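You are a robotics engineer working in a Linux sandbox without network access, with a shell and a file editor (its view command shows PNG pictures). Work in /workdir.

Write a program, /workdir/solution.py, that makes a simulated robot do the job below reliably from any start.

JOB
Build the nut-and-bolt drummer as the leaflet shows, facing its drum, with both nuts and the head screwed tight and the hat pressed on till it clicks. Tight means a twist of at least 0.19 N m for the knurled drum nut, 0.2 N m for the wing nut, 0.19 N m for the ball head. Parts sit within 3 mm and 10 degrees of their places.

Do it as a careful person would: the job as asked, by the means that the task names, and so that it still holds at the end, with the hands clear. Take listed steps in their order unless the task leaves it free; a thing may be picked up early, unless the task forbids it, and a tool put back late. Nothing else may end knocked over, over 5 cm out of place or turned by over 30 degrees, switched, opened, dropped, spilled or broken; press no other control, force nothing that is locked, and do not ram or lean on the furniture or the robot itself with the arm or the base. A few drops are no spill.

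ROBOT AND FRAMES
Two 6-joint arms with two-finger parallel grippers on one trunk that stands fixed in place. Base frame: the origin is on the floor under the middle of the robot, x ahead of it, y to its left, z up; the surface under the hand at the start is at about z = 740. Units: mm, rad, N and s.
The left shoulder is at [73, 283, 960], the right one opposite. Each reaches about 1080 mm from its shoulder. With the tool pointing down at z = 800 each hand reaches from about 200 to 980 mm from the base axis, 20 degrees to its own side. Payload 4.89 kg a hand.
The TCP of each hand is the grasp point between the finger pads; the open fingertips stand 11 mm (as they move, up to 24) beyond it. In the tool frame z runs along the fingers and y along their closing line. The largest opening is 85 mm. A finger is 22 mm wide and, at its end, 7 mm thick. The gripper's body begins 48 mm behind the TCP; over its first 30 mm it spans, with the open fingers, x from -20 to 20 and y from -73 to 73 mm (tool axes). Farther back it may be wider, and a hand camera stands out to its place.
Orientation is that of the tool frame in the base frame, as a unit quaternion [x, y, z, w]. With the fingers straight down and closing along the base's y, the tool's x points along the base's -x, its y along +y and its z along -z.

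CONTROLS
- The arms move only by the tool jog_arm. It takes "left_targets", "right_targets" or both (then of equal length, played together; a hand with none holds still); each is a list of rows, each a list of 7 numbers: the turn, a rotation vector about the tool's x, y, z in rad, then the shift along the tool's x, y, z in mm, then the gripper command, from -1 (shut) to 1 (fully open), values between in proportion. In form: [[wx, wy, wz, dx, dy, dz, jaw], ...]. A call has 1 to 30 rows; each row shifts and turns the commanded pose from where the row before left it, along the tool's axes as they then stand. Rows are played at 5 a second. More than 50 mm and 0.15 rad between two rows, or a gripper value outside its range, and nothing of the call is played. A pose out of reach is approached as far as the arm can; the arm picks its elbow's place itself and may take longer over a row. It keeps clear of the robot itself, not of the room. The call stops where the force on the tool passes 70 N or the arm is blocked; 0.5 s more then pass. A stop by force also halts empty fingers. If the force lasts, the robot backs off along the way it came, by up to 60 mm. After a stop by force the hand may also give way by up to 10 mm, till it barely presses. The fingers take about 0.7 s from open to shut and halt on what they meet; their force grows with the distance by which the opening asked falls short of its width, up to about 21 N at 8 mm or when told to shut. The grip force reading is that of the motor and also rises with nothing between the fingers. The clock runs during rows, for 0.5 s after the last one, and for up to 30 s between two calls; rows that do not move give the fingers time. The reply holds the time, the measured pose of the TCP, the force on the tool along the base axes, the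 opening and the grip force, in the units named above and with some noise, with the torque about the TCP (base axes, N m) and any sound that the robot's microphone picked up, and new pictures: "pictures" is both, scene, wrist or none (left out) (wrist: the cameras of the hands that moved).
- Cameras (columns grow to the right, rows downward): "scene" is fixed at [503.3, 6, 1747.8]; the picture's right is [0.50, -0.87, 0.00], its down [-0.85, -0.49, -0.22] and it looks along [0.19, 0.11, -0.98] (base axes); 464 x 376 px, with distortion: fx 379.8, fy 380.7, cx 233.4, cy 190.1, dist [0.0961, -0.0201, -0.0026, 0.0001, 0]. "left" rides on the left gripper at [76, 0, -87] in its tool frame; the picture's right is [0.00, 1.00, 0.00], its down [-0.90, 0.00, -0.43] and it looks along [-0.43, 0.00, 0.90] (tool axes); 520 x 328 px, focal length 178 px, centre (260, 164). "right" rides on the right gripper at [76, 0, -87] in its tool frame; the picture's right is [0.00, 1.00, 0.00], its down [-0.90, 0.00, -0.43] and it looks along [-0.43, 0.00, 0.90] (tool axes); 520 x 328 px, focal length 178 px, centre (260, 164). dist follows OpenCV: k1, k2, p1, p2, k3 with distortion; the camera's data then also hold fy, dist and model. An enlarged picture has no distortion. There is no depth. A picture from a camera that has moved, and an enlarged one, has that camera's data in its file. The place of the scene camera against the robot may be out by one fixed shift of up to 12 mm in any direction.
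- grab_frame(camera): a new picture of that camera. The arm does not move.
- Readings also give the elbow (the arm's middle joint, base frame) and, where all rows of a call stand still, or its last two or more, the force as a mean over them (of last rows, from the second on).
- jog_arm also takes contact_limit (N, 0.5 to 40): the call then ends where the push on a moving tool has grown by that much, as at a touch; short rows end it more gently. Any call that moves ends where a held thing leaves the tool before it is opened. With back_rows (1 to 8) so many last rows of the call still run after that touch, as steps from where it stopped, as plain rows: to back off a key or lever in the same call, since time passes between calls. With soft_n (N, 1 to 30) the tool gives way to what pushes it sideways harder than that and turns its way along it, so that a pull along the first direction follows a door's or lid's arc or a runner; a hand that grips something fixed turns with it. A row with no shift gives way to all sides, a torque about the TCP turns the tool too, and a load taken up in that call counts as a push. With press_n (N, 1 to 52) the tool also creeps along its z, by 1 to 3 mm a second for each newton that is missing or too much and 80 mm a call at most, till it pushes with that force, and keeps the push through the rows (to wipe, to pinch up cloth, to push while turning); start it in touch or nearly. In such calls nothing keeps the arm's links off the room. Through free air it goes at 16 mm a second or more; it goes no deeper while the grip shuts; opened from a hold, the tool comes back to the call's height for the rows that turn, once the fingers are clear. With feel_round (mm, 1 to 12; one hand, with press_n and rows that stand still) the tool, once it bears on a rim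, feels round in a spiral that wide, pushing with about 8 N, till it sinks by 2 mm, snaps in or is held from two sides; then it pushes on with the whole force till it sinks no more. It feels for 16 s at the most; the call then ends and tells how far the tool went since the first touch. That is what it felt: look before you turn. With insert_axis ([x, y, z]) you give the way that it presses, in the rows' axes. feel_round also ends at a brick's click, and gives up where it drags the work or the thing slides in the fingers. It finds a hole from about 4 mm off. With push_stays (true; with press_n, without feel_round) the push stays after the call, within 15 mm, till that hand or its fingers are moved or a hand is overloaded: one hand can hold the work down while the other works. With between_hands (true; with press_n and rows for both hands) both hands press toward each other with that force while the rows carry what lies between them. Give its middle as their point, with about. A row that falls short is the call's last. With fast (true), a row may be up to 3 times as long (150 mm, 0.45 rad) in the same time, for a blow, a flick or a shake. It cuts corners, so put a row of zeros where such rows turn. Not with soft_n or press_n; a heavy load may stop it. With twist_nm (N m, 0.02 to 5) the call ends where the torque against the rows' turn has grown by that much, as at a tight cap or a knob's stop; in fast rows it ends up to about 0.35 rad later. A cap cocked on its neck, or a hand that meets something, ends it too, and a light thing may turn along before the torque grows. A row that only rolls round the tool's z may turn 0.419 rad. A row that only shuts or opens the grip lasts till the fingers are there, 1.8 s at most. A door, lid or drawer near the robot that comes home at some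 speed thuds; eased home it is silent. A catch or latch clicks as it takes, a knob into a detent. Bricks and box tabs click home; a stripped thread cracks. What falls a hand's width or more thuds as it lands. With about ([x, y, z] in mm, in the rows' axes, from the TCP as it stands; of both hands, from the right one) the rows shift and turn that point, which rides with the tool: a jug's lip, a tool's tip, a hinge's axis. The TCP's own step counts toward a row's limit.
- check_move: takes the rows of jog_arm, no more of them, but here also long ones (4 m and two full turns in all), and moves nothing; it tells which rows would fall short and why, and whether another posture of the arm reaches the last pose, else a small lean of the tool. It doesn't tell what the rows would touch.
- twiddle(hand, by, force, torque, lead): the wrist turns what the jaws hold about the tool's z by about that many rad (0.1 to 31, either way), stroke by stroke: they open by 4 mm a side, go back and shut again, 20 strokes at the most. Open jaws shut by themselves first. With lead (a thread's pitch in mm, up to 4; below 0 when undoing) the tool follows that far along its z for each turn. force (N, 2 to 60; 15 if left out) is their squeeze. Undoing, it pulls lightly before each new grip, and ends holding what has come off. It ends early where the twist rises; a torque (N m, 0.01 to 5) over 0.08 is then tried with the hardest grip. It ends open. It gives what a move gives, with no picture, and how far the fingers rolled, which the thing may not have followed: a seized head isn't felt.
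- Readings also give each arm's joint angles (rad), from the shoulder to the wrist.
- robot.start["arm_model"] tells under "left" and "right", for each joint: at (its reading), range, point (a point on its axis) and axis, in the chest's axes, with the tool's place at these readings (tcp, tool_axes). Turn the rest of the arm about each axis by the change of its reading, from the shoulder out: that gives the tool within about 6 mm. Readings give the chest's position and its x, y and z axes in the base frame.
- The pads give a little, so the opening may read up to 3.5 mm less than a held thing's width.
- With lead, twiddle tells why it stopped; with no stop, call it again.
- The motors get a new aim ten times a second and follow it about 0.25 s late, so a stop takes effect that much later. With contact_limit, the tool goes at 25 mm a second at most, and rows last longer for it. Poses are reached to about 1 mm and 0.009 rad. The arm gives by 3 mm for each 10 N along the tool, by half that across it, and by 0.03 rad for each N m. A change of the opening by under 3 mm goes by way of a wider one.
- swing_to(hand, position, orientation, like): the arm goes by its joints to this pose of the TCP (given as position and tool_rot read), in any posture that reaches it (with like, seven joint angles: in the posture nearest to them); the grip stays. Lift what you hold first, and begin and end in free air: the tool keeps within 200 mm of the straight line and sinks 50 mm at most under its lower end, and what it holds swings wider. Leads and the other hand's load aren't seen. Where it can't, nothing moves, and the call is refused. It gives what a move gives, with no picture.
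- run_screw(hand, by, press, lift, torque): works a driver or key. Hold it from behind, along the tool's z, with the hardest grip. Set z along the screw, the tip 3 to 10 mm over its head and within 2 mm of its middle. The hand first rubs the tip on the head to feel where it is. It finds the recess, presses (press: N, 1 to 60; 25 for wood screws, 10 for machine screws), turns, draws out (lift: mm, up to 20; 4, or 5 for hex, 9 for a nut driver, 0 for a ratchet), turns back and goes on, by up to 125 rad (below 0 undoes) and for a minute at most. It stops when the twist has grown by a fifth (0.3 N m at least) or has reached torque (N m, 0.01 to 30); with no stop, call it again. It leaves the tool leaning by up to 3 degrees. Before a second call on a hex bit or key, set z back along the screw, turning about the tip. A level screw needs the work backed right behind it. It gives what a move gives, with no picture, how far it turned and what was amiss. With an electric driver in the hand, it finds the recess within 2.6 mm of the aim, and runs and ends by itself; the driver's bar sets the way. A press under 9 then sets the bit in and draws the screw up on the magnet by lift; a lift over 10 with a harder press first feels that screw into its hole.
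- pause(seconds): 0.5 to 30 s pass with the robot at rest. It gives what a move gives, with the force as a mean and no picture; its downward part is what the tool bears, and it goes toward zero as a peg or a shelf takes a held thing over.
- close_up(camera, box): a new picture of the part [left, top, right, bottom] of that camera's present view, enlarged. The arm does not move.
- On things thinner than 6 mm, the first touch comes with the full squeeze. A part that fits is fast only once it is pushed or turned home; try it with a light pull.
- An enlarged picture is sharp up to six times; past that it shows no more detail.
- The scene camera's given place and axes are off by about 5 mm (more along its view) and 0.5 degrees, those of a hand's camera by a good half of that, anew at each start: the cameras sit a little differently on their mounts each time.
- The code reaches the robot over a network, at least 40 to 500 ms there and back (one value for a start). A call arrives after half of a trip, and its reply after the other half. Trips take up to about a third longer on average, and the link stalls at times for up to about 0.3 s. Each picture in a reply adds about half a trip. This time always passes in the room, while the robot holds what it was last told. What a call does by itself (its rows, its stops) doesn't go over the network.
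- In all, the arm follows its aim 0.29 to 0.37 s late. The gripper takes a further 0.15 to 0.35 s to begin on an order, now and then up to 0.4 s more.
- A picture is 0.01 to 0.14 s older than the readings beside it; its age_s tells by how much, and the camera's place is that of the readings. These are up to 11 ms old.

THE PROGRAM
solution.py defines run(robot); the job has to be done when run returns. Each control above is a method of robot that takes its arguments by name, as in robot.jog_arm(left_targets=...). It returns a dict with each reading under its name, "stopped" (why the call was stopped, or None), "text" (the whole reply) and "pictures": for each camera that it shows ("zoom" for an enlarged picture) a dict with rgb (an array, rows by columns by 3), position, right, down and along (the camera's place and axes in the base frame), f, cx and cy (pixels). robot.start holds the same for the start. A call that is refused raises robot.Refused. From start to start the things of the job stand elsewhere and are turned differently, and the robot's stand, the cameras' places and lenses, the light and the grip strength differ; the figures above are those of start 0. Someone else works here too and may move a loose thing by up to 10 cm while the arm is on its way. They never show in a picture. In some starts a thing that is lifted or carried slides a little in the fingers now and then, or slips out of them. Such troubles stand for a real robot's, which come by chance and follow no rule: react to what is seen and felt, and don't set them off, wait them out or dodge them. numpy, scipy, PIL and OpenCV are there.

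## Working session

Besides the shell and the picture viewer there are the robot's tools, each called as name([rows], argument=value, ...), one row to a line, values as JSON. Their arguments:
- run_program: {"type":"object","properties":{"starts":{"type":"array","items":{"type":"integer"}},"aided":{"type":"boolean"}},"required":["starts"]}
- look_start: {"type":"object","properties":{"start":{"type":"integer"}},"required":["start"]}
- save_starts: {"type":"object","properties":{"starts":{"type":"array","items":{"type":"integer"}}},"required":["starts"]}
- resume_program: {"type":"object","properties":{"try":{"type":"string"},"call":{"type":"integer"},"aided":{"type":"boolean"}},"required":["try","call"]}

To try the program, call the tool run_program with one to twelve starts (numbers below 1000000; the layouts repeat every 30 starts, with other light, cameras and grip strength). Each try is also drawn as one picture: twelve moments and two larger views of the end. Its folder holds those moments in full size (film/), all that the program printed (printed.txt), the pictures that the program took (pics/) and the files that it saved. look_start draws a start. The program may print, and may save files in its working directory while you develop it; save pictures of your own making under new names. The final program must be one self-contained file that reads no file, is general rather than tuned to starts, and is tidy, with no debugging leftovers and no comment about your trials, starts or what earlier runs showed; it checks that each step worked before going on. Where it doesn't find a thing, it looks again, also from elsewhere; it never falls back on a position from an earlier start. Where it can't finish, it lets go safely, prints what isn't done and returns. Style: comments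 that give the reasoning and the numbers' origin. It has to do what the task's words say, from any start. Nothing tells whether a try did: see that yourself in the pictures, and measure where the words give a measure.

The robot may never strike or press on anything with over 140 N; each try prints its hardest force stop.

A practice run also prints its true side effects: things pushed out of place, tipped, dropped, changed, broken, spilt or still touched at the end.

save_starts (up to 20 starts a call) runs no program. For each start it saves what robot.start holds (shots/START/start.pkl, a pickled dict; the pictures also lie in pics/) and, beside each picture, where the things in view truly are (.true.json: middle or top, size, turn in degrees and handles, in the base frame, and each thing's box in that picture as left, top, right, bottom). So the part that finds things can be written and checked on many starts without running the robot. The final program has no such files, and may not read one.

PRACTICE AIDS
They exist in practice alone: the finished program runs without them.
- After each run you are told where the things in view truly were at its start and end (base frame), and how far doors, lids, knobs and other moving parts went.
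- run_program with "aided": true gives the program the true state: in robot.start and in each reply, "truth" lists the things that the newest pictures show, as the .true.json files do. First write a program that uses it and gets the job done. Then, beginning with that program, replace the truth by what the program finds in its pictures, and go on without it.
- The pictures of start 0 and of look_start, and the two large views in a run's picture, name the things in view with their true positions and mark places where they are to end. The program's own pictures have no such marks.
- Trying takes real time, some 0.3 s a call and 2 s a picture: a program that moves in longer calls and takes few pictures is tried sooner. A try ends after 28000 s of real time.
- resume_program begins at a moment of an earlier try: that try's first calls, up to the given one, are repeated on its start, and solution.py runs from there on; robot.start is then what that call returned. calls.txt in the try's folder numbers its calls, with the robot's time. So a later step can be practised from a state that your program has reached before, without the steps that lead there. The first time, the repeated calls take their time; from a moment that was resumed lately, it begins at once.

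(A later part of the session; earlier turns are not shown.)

```bash
cd /workdir && cat src/f_bench.py src/g_grasp.py src/h_scout.py
```

```text
# ----------------------------------------------------------------------------
# The workbench: what stands where, as far as it has been seen.
# ----------------------------------------------------------------------------

TABLE = 740.0       # the table's height as given; the base, once measured, refines it


def chroma(rgb):
    """Red against green and blue against green, which shadows hardly change."""
    logs = np.log(rgb + 8)
    return logs[..., ::2] - logs[..., 1:2]


def find_mat(view):
    """The mat's pose, from the one green patch of its size, or None."""
    green = (chroma(view.blurred(1)) < (-0.1, 0.05)).all(2).astype(np.uint8)
    for contour in cv2.findContours(green, cv2.RETR_EXTERNAL, cv2.CHAIN_APPROX_NONE)[0]:
        border = view.ground(contour[:, 0], TABLE + MAT[2])
        centre, size, degrees = cv2.minAreaRect(border[:, :2].astype(np.float32))
        if np.allclose(sorted(size), MAT[:2], rtol=0.12):
            yaw = (degrees + 90 * (size[0] > size[1]) + 90) % 180 - 90
            return shift((*centre, TABLE + MAT[2])) @ turn(Z * yaw * DEG)
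    return None


def disc(radius):
    return cv2.getStructuringElement(cv2.MORPH_ELLIPSE, (2 * radius + 1,) * 2)


class Bench:
    """The poses of the mat, the base, the leaflet and the parts, and the clutter round them."""

    def __init__(self):
        self.mat_shape, self.base_shape, self.leaflet_shape = mat_shape(), base_shape(), leaflet_shape()
        self.mat = self.base = self.leaflet = None
        self.clutter = {}       # for each patch looked at, points on top of its large things
        self.loose = {}         # part: pose
        self.built = {}         # part: pose on the base

    def floor(self, points, margin=0):
        """The height of the mat or the table under the points, with the mat grown by margin."""
        on_mat = (abs(apply(inverse(self.mat), points)[..., :2]) < np.divide(MAT[:2], 2) + margin).all(-1)
        return self.mat[2, 3] - MAT[2] * ~on_mat

    def assembly(self):
        return [(part.shape, self.base @ T) for part, T in self.built.items()]

    def things(self, but=None):
        """(shape, pose) of the base and the parts."""
        return [(self.base_shape, self.base), *self.assembly(),
                *((part.shape, T) for part, T in self.loose.items() if part is not but)]

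    def relief(self, but=None):
        """The heights of everything but one part."""
        top = lattice(*(np.arange(-size / 2, size / 2, 0.7) for size in MAT[:2]), [0.0])
        for x, y, radius, height in PEGS:
            top[np.hypot(top[:, 0] - x, top[:, 1] - y) < radius, 2] = height
        points = [apply(self.mat, top), *self.clutter.values(),
                  *(apply(T, shape.skin) for shape, T in self.things(but))]
        if self.leaflet is not None:
            points.append(apply(self.leaflet @ LEAFLET_LEAN,
                                lattice(np.arange(0, 298, 1.4), np.arange(-210, 210, 0.7), [0])))
        return Relief.level(self.mat[2, 3] - MAT[2]).raised(np.vstack(points))

    def strays(self, view, centre, half):
        """Places in a patch of the bench with edges that no known thing explains.

        Large things beside the mat (baskets, shirts) are noted as clutter on the way.
        """
        axes = [np.arange(-h - 45, h + 46.0) for h in half]     # with a border, to judge sizes
        points = centre + lattice(*axes, [0])
        points[:, 2] = self.floor(points) + 0.5

        def picture(values):
            return np.reshape(values, (len(axes[0]), len(axes[1]), -1)).astype(np.float32).squeeze()
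        view.blockers += [(self.mat_shape, self.mat), *self.things()]
        if self.leaflet is not None:
            view.blockers.append((self.leaflet_shape, self.leaflet))
        shown = cv2.erode(picture(view.shows(points)), disc(5)) > 0
        on_mat, on_table = (picture(self.floor(points, m) == self.mat[2, 3] - MAT[2] * (m > 0)) > 0 for m in (-4, 5))
        rgb = cv2.remap(view.blurred(0.8), picture(view.project(points)[0]), None, cv2.INTER_LINEAR)

        # Wood is redder than green and greener than blue by over 0.1; cloth and plastic aren't.
        red, blue = chroma(rgb).transpose(2, 0, 1)
        wood = (red > 0.07) & (blue < -0.14) & (red < -2 * blue)
        large = cv2.morphologyEx(picture(shown & on_table & ~wood), cv2.MORPH_CLOSE, disc(3))
        large = cv2.morphologyEx(large, cv2.MORPH_OPEN, disc(28), borderValue=0)
        inward = cv2.distanceTransform(large.astype(np.uint8), cv2.DIST_L2, 3).ravel()
        # Rims are up to 60 mm high and heaps up to 120; what is seen may lie at any such height.
        foot, height = points[inward > 0], (57 + inward[inward > 0]).clip(62, 120)
        self.clutter[tuple(centre.round())] = np.vstack([
            foot + (view.eye - foot) * (1, 1, 0) * h / (view.eye[2] - foot[:, 2:]) + np.outer(height, Z)
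            for h in (0, 60)])

        gx, gy = np.gradient(np.log(rgb + DARK) @ CONTRASTS, axis=(0, 1))
        edges = (dot(gx, gx) + dot(gy, gy) > 0.09 ** 2) & shown & (on_mat | on_table) \
            & (cv2.dilate(large, disc(6)) == 0)
        crowd = cv2.GaussianBlur(picture(edges), (0, 0), 10)
        peaks = (crowd == cv2.dilate(crowd, disc(12))) & (crowd > 0.08)
        return list(points[peaks.ravel() & (abs(points - centre)[:, :2] <= np.add(half, 6)).all(1)])

    def rests(self, part, T):
        """A factor, 1 where the part at T lies on the mat, the table, the base's plate or a peg."""
        corners, middle = apply(T, part.shape.corners), part.middle(T)
        sunk = (self.floor(corners, -2) - corners[:, 2]).max()
        afloat = corners[:, 2].min() - self.floors(middle, part.shape.radius)[1]
        return 1 - 0.1 * np.clip(max(sunk, afloat) - 2.5, 0, 4)

    def floors(self, place, radius):
        """The lowest and the highest level that a part within radius of place may rest on."""
        low, high = self.floor(place, -radius), self.floor(place, radius)
        x, y, _ = apply(inverse(self.mat), place)
        perches = [height for px, py, _, height in PEGS if np.hypot(x - px, y - py) < radius]
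        x, y, _ = apply(inverse(self.base), place)
        perches += [top for px, top in (FIGURE, DRUM, CYMBAL, HEAD_PEG) if np.hypot(x - px, y) < radius + 20]
        return low, high + max([PLATE * (abs(x) < 80 + radius and abs(y) < 36 + radius), *perches])

    def matches(self, part, views, place, count, hints=()):
        """(score, pose) for the likeliest poses of the part near place, and for those hinted at."""
        guesses = part.stencils.guesses(views, place, self.floors(place, part.shape.radius + 10), count)
        found = []
        for T in [*hints, *(shake(part.shape, T, views, 1.5 * part.stencils.cell)
                            for match, T in guesses if match > 0.24)]:
            T = fit(part.shape, shake(part.shape, T, views, 1.5), views)
            found.append((support(part.shape, T, views) * self.rests(part, T), part.righted(T)))
        return found

    def is_free(self, part, T):
        """Whether the part could be at T without sharing its room with a known thing."""
        points = apply(T, part.cloud[::4])
        return all((shape.depth(apply(inverse(other), points)) > -0.5).mean() < 0.12
                   for shape, other in self.things(but=part)
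                   if np.linalg.norm(apply(other, shape.middle) - part.middle(T)) < shape.radius + part.shape.radius)


# ----------------------------------------------------------------------------
# Choosing a grasp that works both where the part lies and where it has to go.
# ----------------------------------------------------------------------------

BACK_OFF = 24.0     # mm from which the fingers come in along their own axis
LONGEST_SLIDE = 12.0


@dataclass
class Plan:
    cost: float
    hold: np.ndarray    # the tool's pose in the part's frame
    width: float
    opening: float
    goal: np.ndarray    # the part's pose when it is let go
    final: bool         # the goal is its place in the drummer, not a spot to take it anew from


@lru_cache(maxsize=None)
def grasps(part):
    """All ways to hold the part, as arrays of (tool pose in the part's frame, width, weakness)."""
    found = []
    mass = part.cloud.mean(0)
    for frame, width, length, shaky in part.pinches:
        touch = np.linspace(-length / 2, length / 2, 25)
        heights = np.unique([0, *np.array([-0.4, 0.4]) * length * (length > 6)])
        for pitch, flip in itertools.product(np.arange(0, 360, 15) * DEG, (0, np.pi)):
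            axes = turn(Y * pitch) @ DOWN @ turn(Z * flip)
            # The point at this height of the line of touch lies at (aside, deep) on the pad.
            height, aside, deep = lattice(heights, (0, -6, 6), (1.5, 3, 4.5, 6.5, 9, 13)).T[..., None]
            on_pad = np.minimum(11 - abs(aside + (touch - height) * axes[2, 0]),
                                deep - (touch - height) * axes[2, 2])
            span = length * (on_pad > 0.5).mean(1)
            lever = np.linalg.norm(apply(frame, height * Z) - mass, axis=1)
            weakness = shaky + 2.5 / on_pad.max(1).clip(None, 8) + (3 + 0.1 * lever) / (span + 3) \
                + 0.02 * abs(aside[:, 0])
            holds = np.tile(axes, (len(height), 1, 1))
            holds[:, :3, 3] = height * Z - aside * axes[:3, 0] - (fingertip(width) - deep) * axes[:3, 2]
            found.append((frame @ holds, np.full(len(holds), width), weakness))
    return [np.concatenate(column) for column in zip(*found)]


def fingers_pass(part, hold, width):
    """Whether only the pads meet the part as the fingers come in and shut."""
    x, y, z = apply(inverse(hold), part.cloud).T
    x, y, tip = abs(x), abs(y) - width / 2, fingertip(width)
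    return not (((x < 12) & (z < tip + 0.5) & (y > 0.7)) | ((x < 22) & (z < tip - 37) & (y > 0.7))
                | (z < -44)).any()


def off_axis(hold):
    """How far (rad, mm) the tool's axis is from the part's."""
    return angle(hold[..., :3, 2], -Z), np.linalg.norm(np.cross(hold[..., :3, 2], hold[..., :3, 3]), axis=-1)


def seat_pose(part, yaw=0.0):
    """The part's place, in the base's frame."""
    return shift((part.post[0], 0, part.seat)) @ turn(Z * yaw)


def awkwardness(T, roll=0.06):
    """A cost for leaning the tool and for rolling its camera away from the robot's side."""
    lean = angle(T[..., :3, 2], -Z)
    return np.where(lean < 66 * DEG, 0.8 * lean ** 2, np.inf) + roll * np.arctan2(T[..., 1, 0], -T[..., 0, 0]) ** 2


def seat_for(arm, bench, relief, part, hold, openings):
    """The best pose on its post to which the part can be taken in this hold, or None."""
    seats = sorted((bench.base @ seat_pose(part, yaw * DEG) for yaw in part.yaws),
                   key=lambda seat: awkwardness(seat @ hold))
    # Where the fingers can't follow, a part that is well on its post may slide the last bit.
    for slide_down, seat in itertools.product((0, 5, LONGEST_SLIDE), seats[:12]):
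        goal = shift(slide_down * Z) @ seat
        if slide_down <= max(0, part.reach - 5) and all(arm.fits(T, relief, openings, 1) for T in (
                goal @ hold, goal @ hold @ shift(-BACK_OFF * Z), shift(Z * (part.reach + 30)) @ seat @ hold)):
            return goal
    return None


def free_spots(bench, relief, part):
    """Places on the mat with room round them, the roomiest and nearest first."""
    spots = apply(bench.mat, lattice(np.arange(-80, 81, 10), np.arange(-220, 221, 10), [0]))
    room = sum(10.0 * (relief.height(spots, margin) < spots[:, 2] + 2) for margin in (20, 30, 40, 50))
    fresh = np.linalg.norm((spots - part.middle(bench.loose[part]))[:, :2], axis=1) > 30
    merit = room - 0.08 * np.linalg.norm(spots[:, :2], axis=1) - 0.03 * abs(spots[:, 1])
    chosen = []
    for k in np.argsort(-merit):
        if fresh[k] and room[k] + 10 > part.shape.radius - 5 \
                and all(np.linalg.norm(spots[k] - other) > 50 for other in chosen):
            chosen.append(spots[k])
    return chosen[:3]


def spot_for(arm, relief, spots, part, attitude, hold, openings):
    """A pose on a free spot where the part can be set down in this attitude and hold, or None."""
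    options = []
    for (rank, spot), yaw in itertools.product(enumerate(spots), np.arange(0, 360, 30) * DEG):
        T = turn(Z * yaw) @ attitude
        T = shift(spot - (*part.middle(T)[:2], apply(T, part.shape.corners)[:, 2].min())) @ T
        if arm.kinematics.solve(T @ hold):
            # With its top toward the robot, a lying part is easy to stand up afterwards.
            options.append((0.3 * rank + awkwardness(T @ hold) + T[0, 2], T))
    for _, T in sorted(options, key=lambda option: option[0])[:12]:
        if all(arm.fits(T @ hold @ shift(-back * Z), relief, openings) for back in (0, BACK_OFF)):
            return T
    return None


def plan_grasp(arm, bench, part):
    """The best way for this arm to take the part toward its place, or None.

    If no hold serves for both ends, the part is stood upright on the mat, or
    failing that just laid where there is room, to be taken anew from there.
    """
    relief = bench.relief(but=part)
    lying = bench.loose[part]
    # The part's height is off by up to 2 mm against the relief's, but it is known to rest on it.
    corners = apply(lying, part.shape.corners)
    lying = shift(-Z * np.clip((corners[:, 2] - bench.floor(corners, -2)).min(), -2, 2)) @ lying
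    holds, widths, weakness = grasps(part)
    picks = lying @ holds
    leans, asides = off_axis(holds)
    # Each hold comes with three choices of the gap a side and of the spare room, at a cost.
    gaps, spares, penalties = np.array([(5, 1, 0), (3, 1, 0.3), (2.5, 0, 0.8)]).T
    costs = (weakness + awkwardness(picks))[:, None] + penalties
    for x, side in itertools.product((-11, 11), (-1, 1)):       # a quick test of the fingertips' corners
        corner = np.stack(np.broadcast_arrays(x, side * (widths[:, None] / 2 + gaps + 7.5),
                                              fingertip(widths[:, None] + 2 * gaps), 1), -1) @ picks.mT
        costs[corner[..., 2] < relief.height(corner, 1) + 0.5 + spares] = np.inf

    spots = free_spots(bench, relief, part)
    tilt = angle(lying[:3, 2], Z)
    on_its_side = turn(unit(swing(lying[:3, 2], Z)) * (tilt - np.pi / 2)) @ lying
    stands = len(part.yaws) > 1     # the legs and the arms can't stand upright
    for extra, attitude in [(0, np.eye(4)), *[(3, np.eye(4))] * stands,
                            *[(6, on_its_side)] * int(tilt > 100 * DEG), (9, lying)]:
        total = costs + (extra + awkwardness(attitude @ holds, roll=0))[:, None]
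        if not extra and (part.twist or part.snaps):    # these need the tool's axis on the post's
            total[(leans > DEG) | (asides > 1)] = np.inf
        if not extra:                                   # the post's tip must stay out of the palm
            x, _, z = ((Z * (part.reach - LONGEST_SLIDE) - holds[:, None, :3, 3]) @ holds[:, :3, :3])[:, 0].T
            total[(abs(x) < 30) & (z < -45)] = np.inf
        failures = 0
        for k, choice in zip(*np.unravel_index(np.argsort(total, None)[:4000], total.shape)):
            if total[k, choice] == np.inf or failures > 250:
                break
            openings = widths[k], widths[k] + 2 * gaps[choice]
            way = [picks[k] @ shift(-BACK_OFF * Z * t) for t in (0, 0.33, 0.67, 1)] + [shift(40 * Z) @ picks[k]]
            if fingers_pass(part, holds[k], widths[k]) \
                    and all(arm.fits(T, relief, openings, int(spares[choice])) for T in way):
                goal = spot_for(arm, relief, spots, part, attitude, holds[k], openings) if extra \
                    else seat_for(arm, bench, relief, part, holds[k], openings)
                if goal is not None:
                    return Plan(total[k, choice], holds[k], *openings, goal, not extra)
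                failures += 1
    return None


# ----------------------------------------------------------------------------
# Looking round with the hand cameras.
# ----------------------------------------------------------------------------

SURE = 0.36         # a support that wrong matches hardly ever reach
LIKELY = 0.27       # the least support of a right match, in poor light or half hidden
BALL = sphere_points(30)
THREE_SIDES = [heading(245 * DEG, 36 * DEG), heading(115 * DEG, 36 * DEG), heading(np.pi, 3 * DEG)]


class Scout:
    """Keeps the bench's picture up to date, and only one arm at a time over it."""

    def __init__(self, robot):
        self.arms = Arm(robot, "left"), Arm(robot, "right")
        self.bench, self.parts = Bench(), kit()
        self.arm = self.arms[1]
        self.base_seen_by = {}      # each arm's readings are off by a millimetre in their own way

    def relief(self, but=None):
        # Until the leaflet is found, the hands stay as high as they start.
        return Relief.level(TABLE + 280) if self.bench.leaflet is None else self.bench.relief(but)

    def park(self):
        self.arm.aim = OPEN
        self.arm.travel(shift(apply(self.arm.kinematics.mirror, (450, 480, TABLE + 325))) @ DOWN, self.relief())

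    def use(self, arm):
        if arm is not self.arm:
            self.park()
            self.arm = arm
        if self.bench.leaflet is not None:
            if arm not in self.base_seen_by:
                self.calibrate()
            self.bench.base = self.base_seen_by[arm]

    def face(self, target, direction, distance, yaw=None):
        """Bring the camera to a viewpoint; False if there is none."""
        relief = self.relief()
        T = self.arm.viewpoint(target, direction, distance, relief, yaw)
        if T is not None:
            self.arm.travel(T, relief)
        return T is not None

    def get_bearings(self):
        """Find the mat, the base on it and the leaflet behind it."""
        bench = self.bench
        self.use(self.arms[0])
        for x, y in ((600, 30), (500, 250), (500, -150), (750, 100)):
            self.arm.travel(shift((x, y, TABLE + 410)) @ turn(-0.15 * Y) @ DOWN, self.relief())
            bench.mat = find_mat(self.arm.look())
            if bench.mat is not None:
                break
        else:
            raise Trouble("the mat with the kit is not to be seen")
        self.find_base()
        self.find_leaflet()
        self.calibrate()
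        self.face(bench.mat[:3, 3], Z, 450)
        bench.mat[2, 3] = bench.base[2, 3]
        bench.mat = fit(bench.mat_shape, bench.mat, [self.arm.look(apply(bench.mat, 1.1 * bench.mat_shape.corners))],
                        (10, 6, 4, 4), (bench.mat, STANDING))
        self.find_leaflet()

    def find_base(self):
        bench, shape = self.bench, self.bench.base_shape
        for azimuth in (180, 130, 230):
            self.face(bench.mat[:3, 3], heading(azimuth * DEG, 20 * DEG), 440)
            view = self.arm.look(apply(bench.mat, lattice((-170, 130), (-220, 220), [0])))
            T = slide(shape, bench.mat, view, 150, np.arange(0, 180, 4) * DEG)
            # The plate looks the same from either end; the posts tell them apart.
            options = [fit(shape, shake(shape, T @ turn(Z * yaw), [view], 6), [view]) for yaw in (0, np.pi)]
            scores = [support(shape, option, [view]) for option in options]
            log('base', T[:3, 3], scores) #DEV
            if max(scores) > LIKELY:
                bench.base = T @ turn(Z * np.pi * np.argmax(scores))
                return
        raise Trouble("the drummer's base is not to be seen")

    def find_leaflet(self):
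        shape, behind = self.bench.leaflet_shape, self.bench.mat @ shift((MAT[0] / 2 + 60, 0, -MAT[2]))
        for azimuth in (180, 150, 210):
            self.face(apply(behind, shape.middle), heading(azimuth * DEG, 35 * DEG), 480)
            view = self.arm.look(apply(behind, shape.middle + 1.5 * (shape.corners - shape.middle)))
            T = slide(shape, behind, view, 140, np.arange(-30, 31) * DEG)
            T = fit(shape, T, [view], (10, 6, 4, 4), (T, STANDING))
            log('leaflet', T[:3, 3], rotvec_of(T) / DEG, support(shape, T, [view])) #DEV
            if support(shape, fit(shape, T, [view], (8, 6, 4, 4)), [view]) > LIKELY:
                self.bench.leaflet = T
                return
        raise Trouble("the leaflet, which the arms must keep clear of, is not to be seen")

    def calibrate(self):
        """Learn how the camera sits on its mount, and the base's exact pose, from seven sides."""
        arm, bench = self.arm, self.bench
        wide, close = [], []
        arm.aim = OPEN
        for azimuth, tilt, distance, yaw in ((180, 15, 260, 0), (0, 0, 190, 100), (90, 38, 200, 40), (0, 0, 170, 0),
                                             (270, 38, 200, -40), (0, 0, 190, -100), (180, 40, 210, 0)):
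            if self.face(apply(bench.base, 70 * Z), heading(azimuth * DEG, tilt * DEG), distance, yaw * DEG):
                wide.append(arm.look(apply(bench.base, lattice((-95, 95), (-50, 50), (0, 60))), bench.assembly()))
                close += [arm.look(apply(bench.base, [(x, 0, top - 10)]), bench.assembly()) for x, top in (FIGURE, CYMBAL)]
        # The plate's lone edges can't be mistaken for each other, so it leads the way.
        T, correction = fit_camera(plate(Shape(2.0, 2.0)), bench.base, wide, arm.correction, (12, 12, 8, 8, 5, 3, 2))
        T, correction = fit_camera(bench.base_shape, T, wide + close, correction, (2, 1.5, 1, 1, 0.7, 0.7, 0.5, 0.5, 0.4))
        log('cal', arm.side, T[:3, 3], rotvec_of(T) / DEG, correction[:3, 3], rotvec_of(correction) / DEG, len(wide), support(bench.base_shape, T, close)) #DEV
        if len(wide) < 4 or support(bench.base_shape, T, close) < LIKELY:
            raise Trouble(f"the {arm.side} camera could not be calibrated")
        arm.correction = correction
        bench.base = self.base_seen_by[arm] = T

    def photograph(self, places, radius, distance, blockers=()):
        """For each of some places that lie close together, views from three sides."""
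        views = [[self.arm.look(place + radius * BALL, blockers) for place in places]
                 for direction in THREE_SIDES if self.face(np.mean(places, 0), direction, distance)]
        if not views:
            raise Trouble(f"the {self.arm.side} camera can't get near")
        return list(zip(*views))

    def nearer_arm(self, place):
        """The arm to look at a place with; the one in use is kept while it reaches well."""
        reach = [np.hypot(*(apply(arm.kinematics.mirror, place) - arm.kinematics.pivot)[:2]) for arm in self.arms]
        return self.arm if reach[self.arms.index(self.arm)] < 780 else self.arms[int(np.argmin(reach))]

    def survey(self, near=None, lean=Z):
        """Go over the bench, or the patches near a place, and name the things not yet known."""
        bench, half = self.bench, np.array([85, 100])
        rows = lattice((300, 100, -100, -300), (-205, -35, 135), [0])[:, [1, 0, 2]].reshape(4, 3, 3)
        rows[1::2] = rows[1::2, ::-1]
        places = []
        for centre in apply(bench.mat, rows.reshape(-1, 3)):
            if near is None or (abs(centre - near)[:2] < half + 115).all():
                self.use(self.nearer_arm(centre))
                self.arm.aim = OPEN
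                if self.face(centre, lean, 380, 0):
                    view = self.arm.look(centre + lattice(*zip(-half - 25, half + 50), [0]))
                    places += bench.strays(view, centre, half)
        log('places', *[p[:2].round() for p in places]) #DEV
        candidates = []
        while places:
            places.sort(key=lambda place: np.linalg.norm(place - self.arm.pose[:3, 3]))
            first = places[0]
            group = [place + 12 * Z for place in places if np.linalg.norm(place - first) < 150]
            places = [place for place in places if np.linalg.norm(place - first) >= 150]
            self.use(self.nearer_arm(np.mean(group, 0)))
            for place, views in zip(group, self.photograph(group, 50, 290)):
                candidates += [(*match, part) for part in self.parts if part not in bench.built
                               for match in bench.matches(part, views, place, 3)]
        # The best matches go first; no part can be in two places, nor two parts in one.
        named = set()
        for score, T, part in sorted(candidates, key=lambda candidate: -candidate[0]):
            if part not in named and score > (SURE if part in bench.loose else LIKELY) and bench.is_free(part, T):
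                bench.loose[part] = T
                named.add(part)
                log('  named', part.name, round(score, 2), part.middle(T), round(angle(T[:3, 2], Z) / DEG)) #DEV

    def inspect(self, part):
        """Measure a loose part from close by; forget its pose if it is no longer there."""
        last = self.bench.loose[part]
        self.arm.aim = OPEN
        views, = self.photograph([part.middle(last)], part.shape.radius + 12, 210)
        score, T = max(self.bench.matches(part, views, part.middle(last), 8, [last]), key=lambda match: match[0])
        log('inspect', part.name, round(score, 2), part.middle(T), part.middle(T) - part.middle(last), round(angle(T[:3, 2], Z) / DEG)) #DEV
        del self.bench.loose[part]
        if score > LIKELY and self.bench.is_free(part, T):
            self.bench.loose[part] = T
        return part in self.bench.loose
```

```bash
cd /workdir && cat dev/rec.py dev/x2.py dev/ed.py lg.sh cl.sh mont.py; ls runs | tail -12; ls runs/014_start1
```

```text
# ---- dev recorder ----
import os, pickle, time, traceback
cv2.setNumThreads(1)
_LOG=open('log.txt','w'); _T0=time.time()
np.set_printoptions(precision=2,suppress=True,linewidth=200)
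def log(*a): print('%5.0f'%(time.time()-_T0),*a,file=_LOG,flush=True)
TAG=['']
_look=Arm.look
def _rec(self,points=None,blockers=()):
    v=_look(self,points,blockers)
    f=sorted((x for x in os.listdir('pics') if x.endswith('.png')),key=lambda x:int(x.split('_')[0]))[-1]
    v.file=f
    with open('views.pkl','ab') as o: pickle.dump(dict(file=f,tag=TAG[0],side=self.side,pose=self.pose,opening=self.opening,correction=self.correction,bias=self.bias),o)
    return v
Arm.look=_rec
class Spy:
    def __init__(s,robot): s._r=robot;s.start=robot.start;s.Refused=robot.Refused;s.n=0
    def __getattr__(s,name):
        f=getattr(s._r,name)
        def call(**k):
            s.n+=1;r=f(**k)
            if name in('close_up','grab_frame'): return r
            side=k.get('hand') or ('left' if 'left_targets' in k else 'right')
            o={a:b for a,b in k.items() if 'targets' not in a and a!='hand'}
            extra=r['text'].split('chest axes')[-1].split('\n',1)[1:] if 'chest axes' in r['text'] else [r['text']]
            g=lambda x:r.get(side+'_'+x)
            with open('calls.log','a') as F: print(s.n,'t',r.get('time'),name,side[0],len(k.get(side+'_targets',[])),o or '','p',g('position'),'o',g('opening'),g('finger_force'),'F',g('wrist_force'),'M',g('wrist_torque'),'q',g('joint angles'),' '.join(extra).replace('\n',' | '),file=F)
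            return r
        return call
os.makedirs('fits',exist_ok=True)
def show(view,items):
    im=cv2.resize(view.rgb.astype(np.uint8),None,fx=2,fy=2,interpolation=cv2.INTER_CUBIC)
    for shape,T in items:
        for p in (view.outline(shape,T)[1]+.5)*2: cv2.circle(im,(int(p[0]),int(p[1])),1,(255,0,255),-1)
    cv2.imwrite('fits/'+view.file.split('_')[0]+'.jpg',im[...,::-1])
class _P(pickle.Pickler):
    def persistent_id(s,o):
        if isinstance(o,Spy): return ('robot',)
        if isinstance(o,Part): return ('part',o.name)
        if isinstance(o,Arm): return ('arm',o.side)
        if isinstance(o,Plan): return ('plan',vars(o))
def save(s,name,**extra):
    r=s.arm.robot
    with open('state_%s.pkl'%name,'wb') as f:
        pickle.dump({k:v for k,v in s.start0.items()},f)
        _P(f).dump(dict(s={k:v for k,v in vars(s).items() if k not in('bench','start0')},b={k:v for k,v in vars(s.bench).items() if 'shape' not in k},arms=[{k:v for k,v in vars(a).items() if k!='kinematics'} for a in s.arms],extra=extra,n=r.n))
    log('SAVED',name,r.n)
def fresh(robot):
    s=Builder(Spy(robot));s.start0=dict(robot.start);return s
def restore(robot,path):
    r=Spy(robot);f=open('/workdir/runs/'+path+'.pkl','rb');r.start=pickle.load(f);s=Builder(r);s.start0=r.start
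    class U(pickle.Unpickler):
        def persistent_load(u,i): return r if i[0]=='robot' else Plan(**i[1]) if i[0]=='plan' else next(p for p in s.parts if p.name==i[1]) if i[0]=='part' else s.arms[i[1]=='right']
    d=U(f).load();vars(s).update(d['s']);vars(s.bench).update(d['b']);r.n=d['n']
    for a,v in zip(s.arms,d['arms']):
        vars(a).update(v)
        if a.side+'_position' in robot.start: a.read(robot.start)
        if 'commanded' not in v: a.commanded=a.pose
    return s,d['extra']
def tru(s,*names):
    r=s.arm.robot.grab_frame(camera=s.arm.side)
    for t in r.get('truth') or []:
        if any(n in t['name'] for n in names): log('   TRUTH',{k:v for k,v in t.items() if k not in('box','size','boxes')})
def _exp(s,part,clear):
    a=s.arm;tru(s,part.name,'base')
    for tq in (.2,.3,.35,.4,.5):
        a.grip(clear)
        if a.roll(a.pose)>1: a.spin(-np.pi,.41)
        a.grip(0);r0=a.roll(a.pose);r=a.spin(.85,.03,rest=0,twist_nm=tq);log('EXP',tq,round(a.roll(a.pose)-r0,2),bool(r['stopped']),a.torque);tru(s,part.name,'base')
        if not r['stopped']: break
Builder.experiment=_exp
def run(robot):
    s=fresh(robot)
    try:
        s.get_bearings();s.survey()
        for k,p in enumerate(s.parts):
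            save(s,str(k));TAG[0]=p.name;s.install(p)
        s.park()
    except Exception: log(traceback.format_exc());print('FAILED')
    save(s,'end')
def sub(f,a,b):
    f='/workdir/'+f;s=open(f).read(); assert s.count(a)==1,(f,a,s.count(a)); open(f,'w').write(s.replace(a,b))
#!/bin/bash
# lg.sh rundir [grep -v pattern]
grep -v -E "named|places${2:+|$2}" /workdir/runs/$1/log.txt | sed "s/'//g; s/name: //; s/TRUTH//; s/_zoom.png//; s/np.float64//g; s/\.0\b//g; s/  */ /g; s/stopped in row.*measured one/STOP/; s/centre: //; s/foot_top_z: //" | cut -c1-${W:-200}
#!/bin/bash
# cl.sh rundir from to
awk -v a=$2 -v b=$3 '$1>=a&&$1<=b' /workdir/runs/$1/calls.log | sed "s/ q \[.*, \([-0-9.]*\)\] / q6 \1 /; s/jog_arm //; s/'//g; s/,//g; s/stopped in row \([0-9]*\) ([a-z ]*): the force on the tool changed by as much as was asked; the commanded pose now lies on the rows line as far along as the tool got/TOUCH\1/; s/stopped in row \([0-9]*\) ([a-z ]*): the torque grew by the amount asked; the commanded pose is now the measured one/TWIST\1/; s/contact_limit/cl/" | cut -c1-${W:-260}
import sys
from PIL import Image, ImageDraw
def mont(files,out,cols=3,scale=1.0):
    ims=[Image.open(f).convert('RGB') if isinstance(f,str) else Image.fromarray(f) for f in files]
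    w=int(max(i.width for i in ims)*scale);h=int(max(i.height for i in ims)*scale)
    rows=(len(ims)+cols-1)//cols
    W=Image.new('RGB',(w*cols,h*rows))
    for k,i in enumerate(ims):
        i=i.resize((int(i.width*scale),int(i.height*scale)),Image.LANCZOS)
        if isinstance(files[k],str): ImageDraw.Draw(i).text((2,2),files[k].split('/')[-1],fill=(255,255,0))
        W.paste(i,(w*(k%cols),h*(k//cols)))
    W.save(out)
if __name__=='__main__':
    mont(sys.argv[4:],sys.argv[1],int(sys.argv[2]),float(sys.argv[3]))
008_start0
008_start1
009_start1
009_start7
010_start1
011_start1
012_start7
013_start7
014_start1
014_start10
014_start12
014_start7
calls.log
calls.txt
film
film.png
fits
log.txt
pics
printed.txt
solution.py
state_0.pkl
state_1.pkl
state_10.pkl
state_11.pkl
state_2.pkl
state_3.pkl
state_4.pkl
state_5.pkl
state_6.pkl
state_7.pkl
state_8.pkl
state_9.pkl
state_end.pkl
views.pkl
```

```bash
cd /workdir && ./lg.sh 014_start1 "stroke|EXP|drummer|base" | sed -n 1,140p
```

```text
 23 leaflet [865.3 109.63 740.02] [ 0.01 -0.02 0.67] 0.5963844352432465
 72 cal left [645.25 79.96 750.99] [ 0.05 0.02 -90.07] [ 1.43 -1.49 -2.06] [ 0.08 -0.13 -0.21] 7 0.642483629335976
 83 leaflet [862.2 109.27 739.94] [-0. -0.02 0.84] 0.5976808337226944
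 176 cal right [645.14 80.33 750.73] [ 0.08 -0. -90.03] [ 3.39 0.2 -7.21] [-0.07 0.08 0.12] 7 0.622784886049467
 426 SAVED 0 178
 440 inspect copper drum 0.75 [534.24 101.28 757.65] [-0.08 0.32 -0.23] 0
 440 plan right 0.41 42 52 final True lean 0 0 tip [0. 0. 5.] goal [645.13 68.32 758.72]
 444 last look 214 0.73 [-0.11 -0.26 -0.04]
 456 held 220 [0.73 0.73] tool shift [-0.5 0.07 -0.46] turn [-0.01 0.07 0. ]
 460 held 223 [0.73 0.73] tool shift [ 0.19 -0.04 0.11] turn [ 0.01 0.01 -0. ]
 461 miss [-0.34 -0.55 48.7 ] [-0.16 0. -0.12]
 468 lowered to 0.2 of 1.1368683772161603e-13 [-0.2 0. 0.3]
 472 seated 229 0.77 [-0.05 -0.29 0.06] [0.06 0.06 0.01]
 473 {copper drum, [645, 68, 777], yaw: 80, tilt: 0, [759, 795]}
 473 SAVED 1 201
 484 inspect drum skin 0.81 [ 619.94 -154.77 764.44] [-0.17 -0.18 0.49] 0
 485 plan right 0.92 44 54 final True lean 0 0 tip [ 0. 0. -3.] goal [645.35 68.11 799.71]
 488 last look 239 0.82 [-0.06 -0.05 -0.26]
 503 held 245 [0.8 0.8] tool shift [-0.12 0.03 0.21] turn [-0.13 0.06 0. ]
 507 held 248 [0.81 0.81] tool shift [ 0.19 -0.06 0.13] turn [-0.1 -0.1 -0. ]
 508 miss [-0.7 0.61 12.53] [ 0.23 -0.01 0.04]
 511 lowered to 5 of 4.999995643517309 [-0.3 -0.7 -0.2]
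 516 seated 254 0.86 [0.2 0.06 0.06] [-0.07 -0.02 0.01]
 517 {drum skin, [645, 68, 796], yaw: -136, tilt: 0, [795, 798]}
 517 SAVED 2 224
 527 inspect knurled drum nut 0.43 [532.36 167.31 746.48] [ 0.22 -0.45 -0.73] 3
 527 plan right 0.58 24.4 34.4 final True lean 2 0 tip [0. 0. 3.] goal [644.93 68.08 797.71]
 530 last look 264 0.43 [-0.18 -0.02 -0.26]
 542 held 270 [0.4 0.42] tool shift [-0.46 -0.03 0. ] turn [0.01 0.38 0.07]
 545 held 273 [0.41 0.45] tool shift [-0.13 -0.25 0.13] turn [-0.02 1.93 0.07]
 546 miss [ 0.87 -0.16 10.25] [-1.97 -0.48 0.08]
 551 lowered to 6 of 5.5 [-0.2 -0.7 -0.4]
 593 {knurled drum nut, [645, 68, 811], yaw: 121, tilt: 0, [804, 818]}
 619 {knurled drum nut, [645, 68, 810], yaw: 159, tilt: 0, [803, 817]}
 646 {knurled drum nut, [645, 68, 809], yaw: -164, tilt: 0, [802, 816]}
 670 {knurled drum nut, [645, 68, 808], yaw: -126, tilt: 0, [801, 815]}
 695 {knurled drum nut, [645, 68, 807], yaw: -87, tilt: 0, [800, 814]}
 724 {knurled drum nut, [644, 68, 806], yaw: -48, tilt: 0, [799, 813]}
 764 {knurled drum nut, [644, 68, 806], yaw: -9, tilt: 0, [799, 813]}
 796 {knurled drum nut, [644, 68, 805], yaw: 118, tilt: 0, [798, 812]}
 808 {knurled drum nut, [644, 68, 805], yaw: 103, tilt: 0, [798, 812]}
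 819 {knurled drum nut, [644, 68, 805], yaw: 102, tilt: 0, [798, 812]}
 830 {knurled drum nut, [644, 68, 805], yaw: 101, tilt: 0, [798, 812]}
 844 {knurled drum nut, [644, 68, 805], yaw: 98, tilt: 0, [798, 812]}
 856 {knurled drum nut, [644, 68, 805], yaw: 95, tilt: 0, [798, 812]}
 882 {knurled drum nut, [644, 68, 805], yaw: 93, tilt: 0, [798, 812]}
 887 seated 364 0.44 [-0.06 -0.04 -0.27] [ 0.63 0.71 -0.38]
 888 {knurled drum nut, [644, 68, 805], yaw: 93, tilt: 0, [798, 812]}
 888 SAVED 3 326
 899 inspect cymbal tube 0.6 [700.01 -69.51 785.55] [-0.22 0.1 -0.28] 0
 899 plan right 0.38 12 22 final True lean 0 0 tip [ 0. 0. 26.] goal [643.33 20.7 770.67]
 902 last look 374 0.69 [ 0.01 -0.1 -0.01]
 912 held 379 [0.73 0.73] tool shift [ 0.02 0. -0.01] turn [ 0.08 0.25 -0. ]
 916 held 382 [0.71 0.68] tool shift [0.12 0.2 0.06] turn [-0.09 -0.11 0. ]
 917 miss [-0.12 0.4 81.83] [-0.36 0.01 -0.11]
 923 lowered to 11.8 of 11.999991318957996 [ 0.3 -0.7 -0.4]
 928 seated 389 0.66 [0.29 0.22 0. ] [ 0.05 0.06 -0. ]
 929 {cymbal tube, [644, 20, 794], yaw: -92, tilt: 0, [759, 829]}
 929 SAVED 4 349
 938 inspect cymbal 0.76 [ 705.15 -154.34 765.39] [-0.01 -0.07 -0.12] 0
 938 plan right 1.13 48 58 final True lean 0 0 tip [ 0. 0. -6.] goal [643.86 20.71 825.67]
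 941 last look 398 0.8 [-0.1 -0.35 0.16]
 952 held 403 [0.69 0.69] tool shift [0.14 0.19 0.11] turn [ 0.14 1. -0.02]
 955 held 406 [0.7 0.71] tool shift [ 0.05 -0.35 -0.09] turn [ 0.14 -0.09 -0.04]
 956 miss [-0.67 -0.07 15.85] [ 0.1 -0.04 0.2 ]
 960 lowered to 8.9 of 0 [ 0.1 -0.3 0.1]
 964 lowered to 8.6 of 0 [0.2 0. 0.3]
 967 held 413 [0.21 0.67] tool shift [-0.49 0.2 0.14] turn [ 0.08 6.75 -0.09]
 968 miss [-0.95 0.05 14.44] [ 0.15 -6.8 -0.23]
 971 lowered to -0.3 of 0 [-0.3 -0.1 -0.3]
 976 seated 419 0.76 [ 0.12 -0.25 0.01] [ 0.03 1. -0.03]
 977 {cymbal tube, [644, 20, 794], yaw: -92, tilt: 0, [759, 829]}
 977 {cymbal, [644, 21, 828], yaw: -98, tilt: 0, [826, 831]}
 977 SAVED 5 378
 990 inspect wing nut 0.55 [760.22 211.23 760.01] [-0.24 -0.05 -0.28] 0
 990 plan left 0.62 13 23 final True lean 0 0 tip [0. 0. 1.9] goal [645.15 19.9 830.95]
 993 last look 429 0.57 [0.07 0.15 0.13]
 1004 held 435 [0.33 0.33] tool shift [-0.1 0.01 -0.06] turn [-0.01 0.02 -0.11]
 1008 held 438 [0.34 0.32] tool shift [-0.06 -0.12 -0.08] turn [-0.01 -0.16 -0.31]
 1009 miss [-0.76 0.61 9.94] [0.13 0.41 0.56]
 1014 lowered to 5.7 of 5.5 [-1.6 0.3 1. ]
 1051 {wing nut, [645, 20, 845], yaw: 17, tilt: 0, [836, 854]}
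 1071 {wing nut, [644, 20, 845], yaw: -163, tilt: 0, [836, 854]}
 1092 {wing nut, [645, 20, 844], yaw: 17, tilt: 0, [835, 853]}
 1112 {wing nut, [646, 20, 844], yaw: -163, tilt: 0, [835, 853]}
 1130 {wing nut, [646, 20, 843], yaw: 17, tilt: 0, [834, 852]}
 1152 {wing nut, [646, 20, 843], yaw: -163, tilt: 0, [834, 852]}
 1171 {wing nut, [647, 20, 842], yaw: 17, tilt: 0, [833, 851]}
 1195 {wing nut, [647, 20, 842], yaw: -163, tilt: 0, [833, 851]}
 1216 {wing nut, [647, 20, 841], yaw: 16, tilt: 0, [832, 850]}
 1236 {wing nut, [647, 20, 841], yaw: -164, tilt: 0, [832, 850]}
 1264 {wing nut, [647, 20, 840], yaw: 16, tilt: 0, [831, 849]}
 1286 {wing nut, [648, 20, 840], yaw: -117, tilt: 0, [831, 849]}
 1305 {wing nut, [648, 20, 840], yaw: -138, tilt: 0, [831, 849]}
 1318 {wing nut, [648, 20, 840], yaw: -140, tilt: 0, [831, 849]}
 1330 {wing nut, [648, 20, 840], yaw: -142, tilt: 0, [831, 849]}
 1341 {wing nut, [648, 20, 840], yaw: -146, tilt: 0, [831, 849]}
 1363 {wing nut, [647, 20, 840], yaw: -153, tilt: 0, [831, 849]}
 1380 {wing nut, [647, 20, 840], yaw: -157, tilt: 0, [831, 849]}
 1386 seated 556 0.6 [ 0.21 0.23 -0.61] [-0.22 0.35 3.3 ]
 1387 {wing nut, [647, 20, 840], yaw: -157, tilt: 0, [831, 849]}
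 1387 SAVED 6 509
 1398 inspect long stool nut 0.55 [662.33 360.15 764.89] [0.24 0.18 0.18] 0
 1398 plan left 0.66 23.8 33.8 final True lean 0 0 tip [ 0. 0. 18.7] goal [646.99 135.56 771.02]
 1402 last look 565 0.69 [0.07 0.01 0.33]
 1412 held 570 [0.67 0.67] tool shift [ 0.8 0.23 -0.05] turn [0.05 0.13 0.13]
 1416 held 573 [0.66 0.67] tool shift [-0.38 -0.3 -0.2 ] turn [ 0.01 0.13 -0.11]
 1417 miss [ 0.43 0.16 100.85] [-0.52 0.02 0.24]
 1422 lowered to 88.7 of 11.999996525987854 [-0.7 0.4 0.5]
 1425 lowered to 88.5 of 11.999996525987854 [-0.3 0.1 1.3]
 1428 held 579 [0.72 0.72] tool shift [ 0.55 -0.15 0.07] turn [ 0.01 -0.01 -0.01]
 1428 miss [-0.11 -0.24 90.78] [-0.05 0. -0.01]
 1432 lowered to 88.1 of 11.999996525987854 [ 0.3 0.1 -0.1]
 1439 lowered to 54.9 of 11.999996525987854 [-1.1 -1.1 -1.2]
 1446 lowered to 26.2 of 11.999996525987854 [-0.2 -0.1 -0.6]
 1451 lowered to 13.1 of 11.999996525987854 [-0.8 -0.4 -0.3]
 1456 seated 589 0.72 [-0.19 -0.12 1.08] [ 0.12 -0.2 0.88]
 1457 {long stool nut, [648, 135, 773], yaw: 151, tilt: 0, [759, 787]}
 1457 SAVED 7 541
 1467 inspect leg piece 0.48 [740.79 -1.12 759.8 ] [ 0.07 0.05 -0.01] 32
 1467 plan left 1.13 24.7 34.7 final True lean 2 30 tip [-0.75 0. 4.7 ] goal [647.37 134.86 792.02]
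 1471 last look 598 0.49 [-0.18 0.02 -0.11]
 1485 held 603 [0.4 0.44] tool shift [-1.15 0.24 0.14] turn [ 0.02 -0.37 0.2 ]
 1489 held 606 [0.46 0.39] tool shift [ 0.27 -0.31 0.1 ] turn [-0.08 -0.14 0.53]
 1490 miss [-0.37 0.24 73.69] [-0.01 -0.13 -0.77]
 1494 lowered to 59.2 of 4.999998528817514 [ 0.3 -0.8 1.6]
 1497 lowered to 59.1 of 4.999998528817514 [-0.5 -1. 0.8]
 1501 held 613 [0.46 0.43] tool shift [ 0.25 -0.06 0.01] turn [-0.01 0.54 -0.17]
 1503 miss [-0.61 0.5 62.15] [ 0.05 0.41 -0.51]
 1508 lowered to 60.1 of 4.999998528817514 [-0.4 -0.3 0.5]
 1511 lowered to 60.1 of 4.999998528817514 [ 1.6 -0.1 0.2]
 1514 held 619 [0.47 0.45] tool shift [0.02 0.03 0.01] turn [-0.02 0.04 0.02]
 1515 miss [-0.42 0.28 62.28] [-0.23 0.04 -0.05]
 1523 lowered to 5.4 of 4.999998528817514 [ 0.6 0.3 -0.1]
 1528 seated 625 0.51 [ 0.64 -0.24 -1.73] [-0.84 1.43 -0.13]
 1528 {leg piece, [648, 121, 784], yaw: -90, tilt: 3, [763, 804]}
 1528 SAVED 8 576
 1540 inspect body spring 0.53 [582.21 184.18 770.27] [ 0.11 0.19 -0.6 ] 0
 1541 plan left 0.41 20 30 final True lean 0 0 tip [0. 0. 6.] goal [647.49 135.68 799.02]
 1545 last look 634 0.57 [ 0.13 0.24 -0.06]
```

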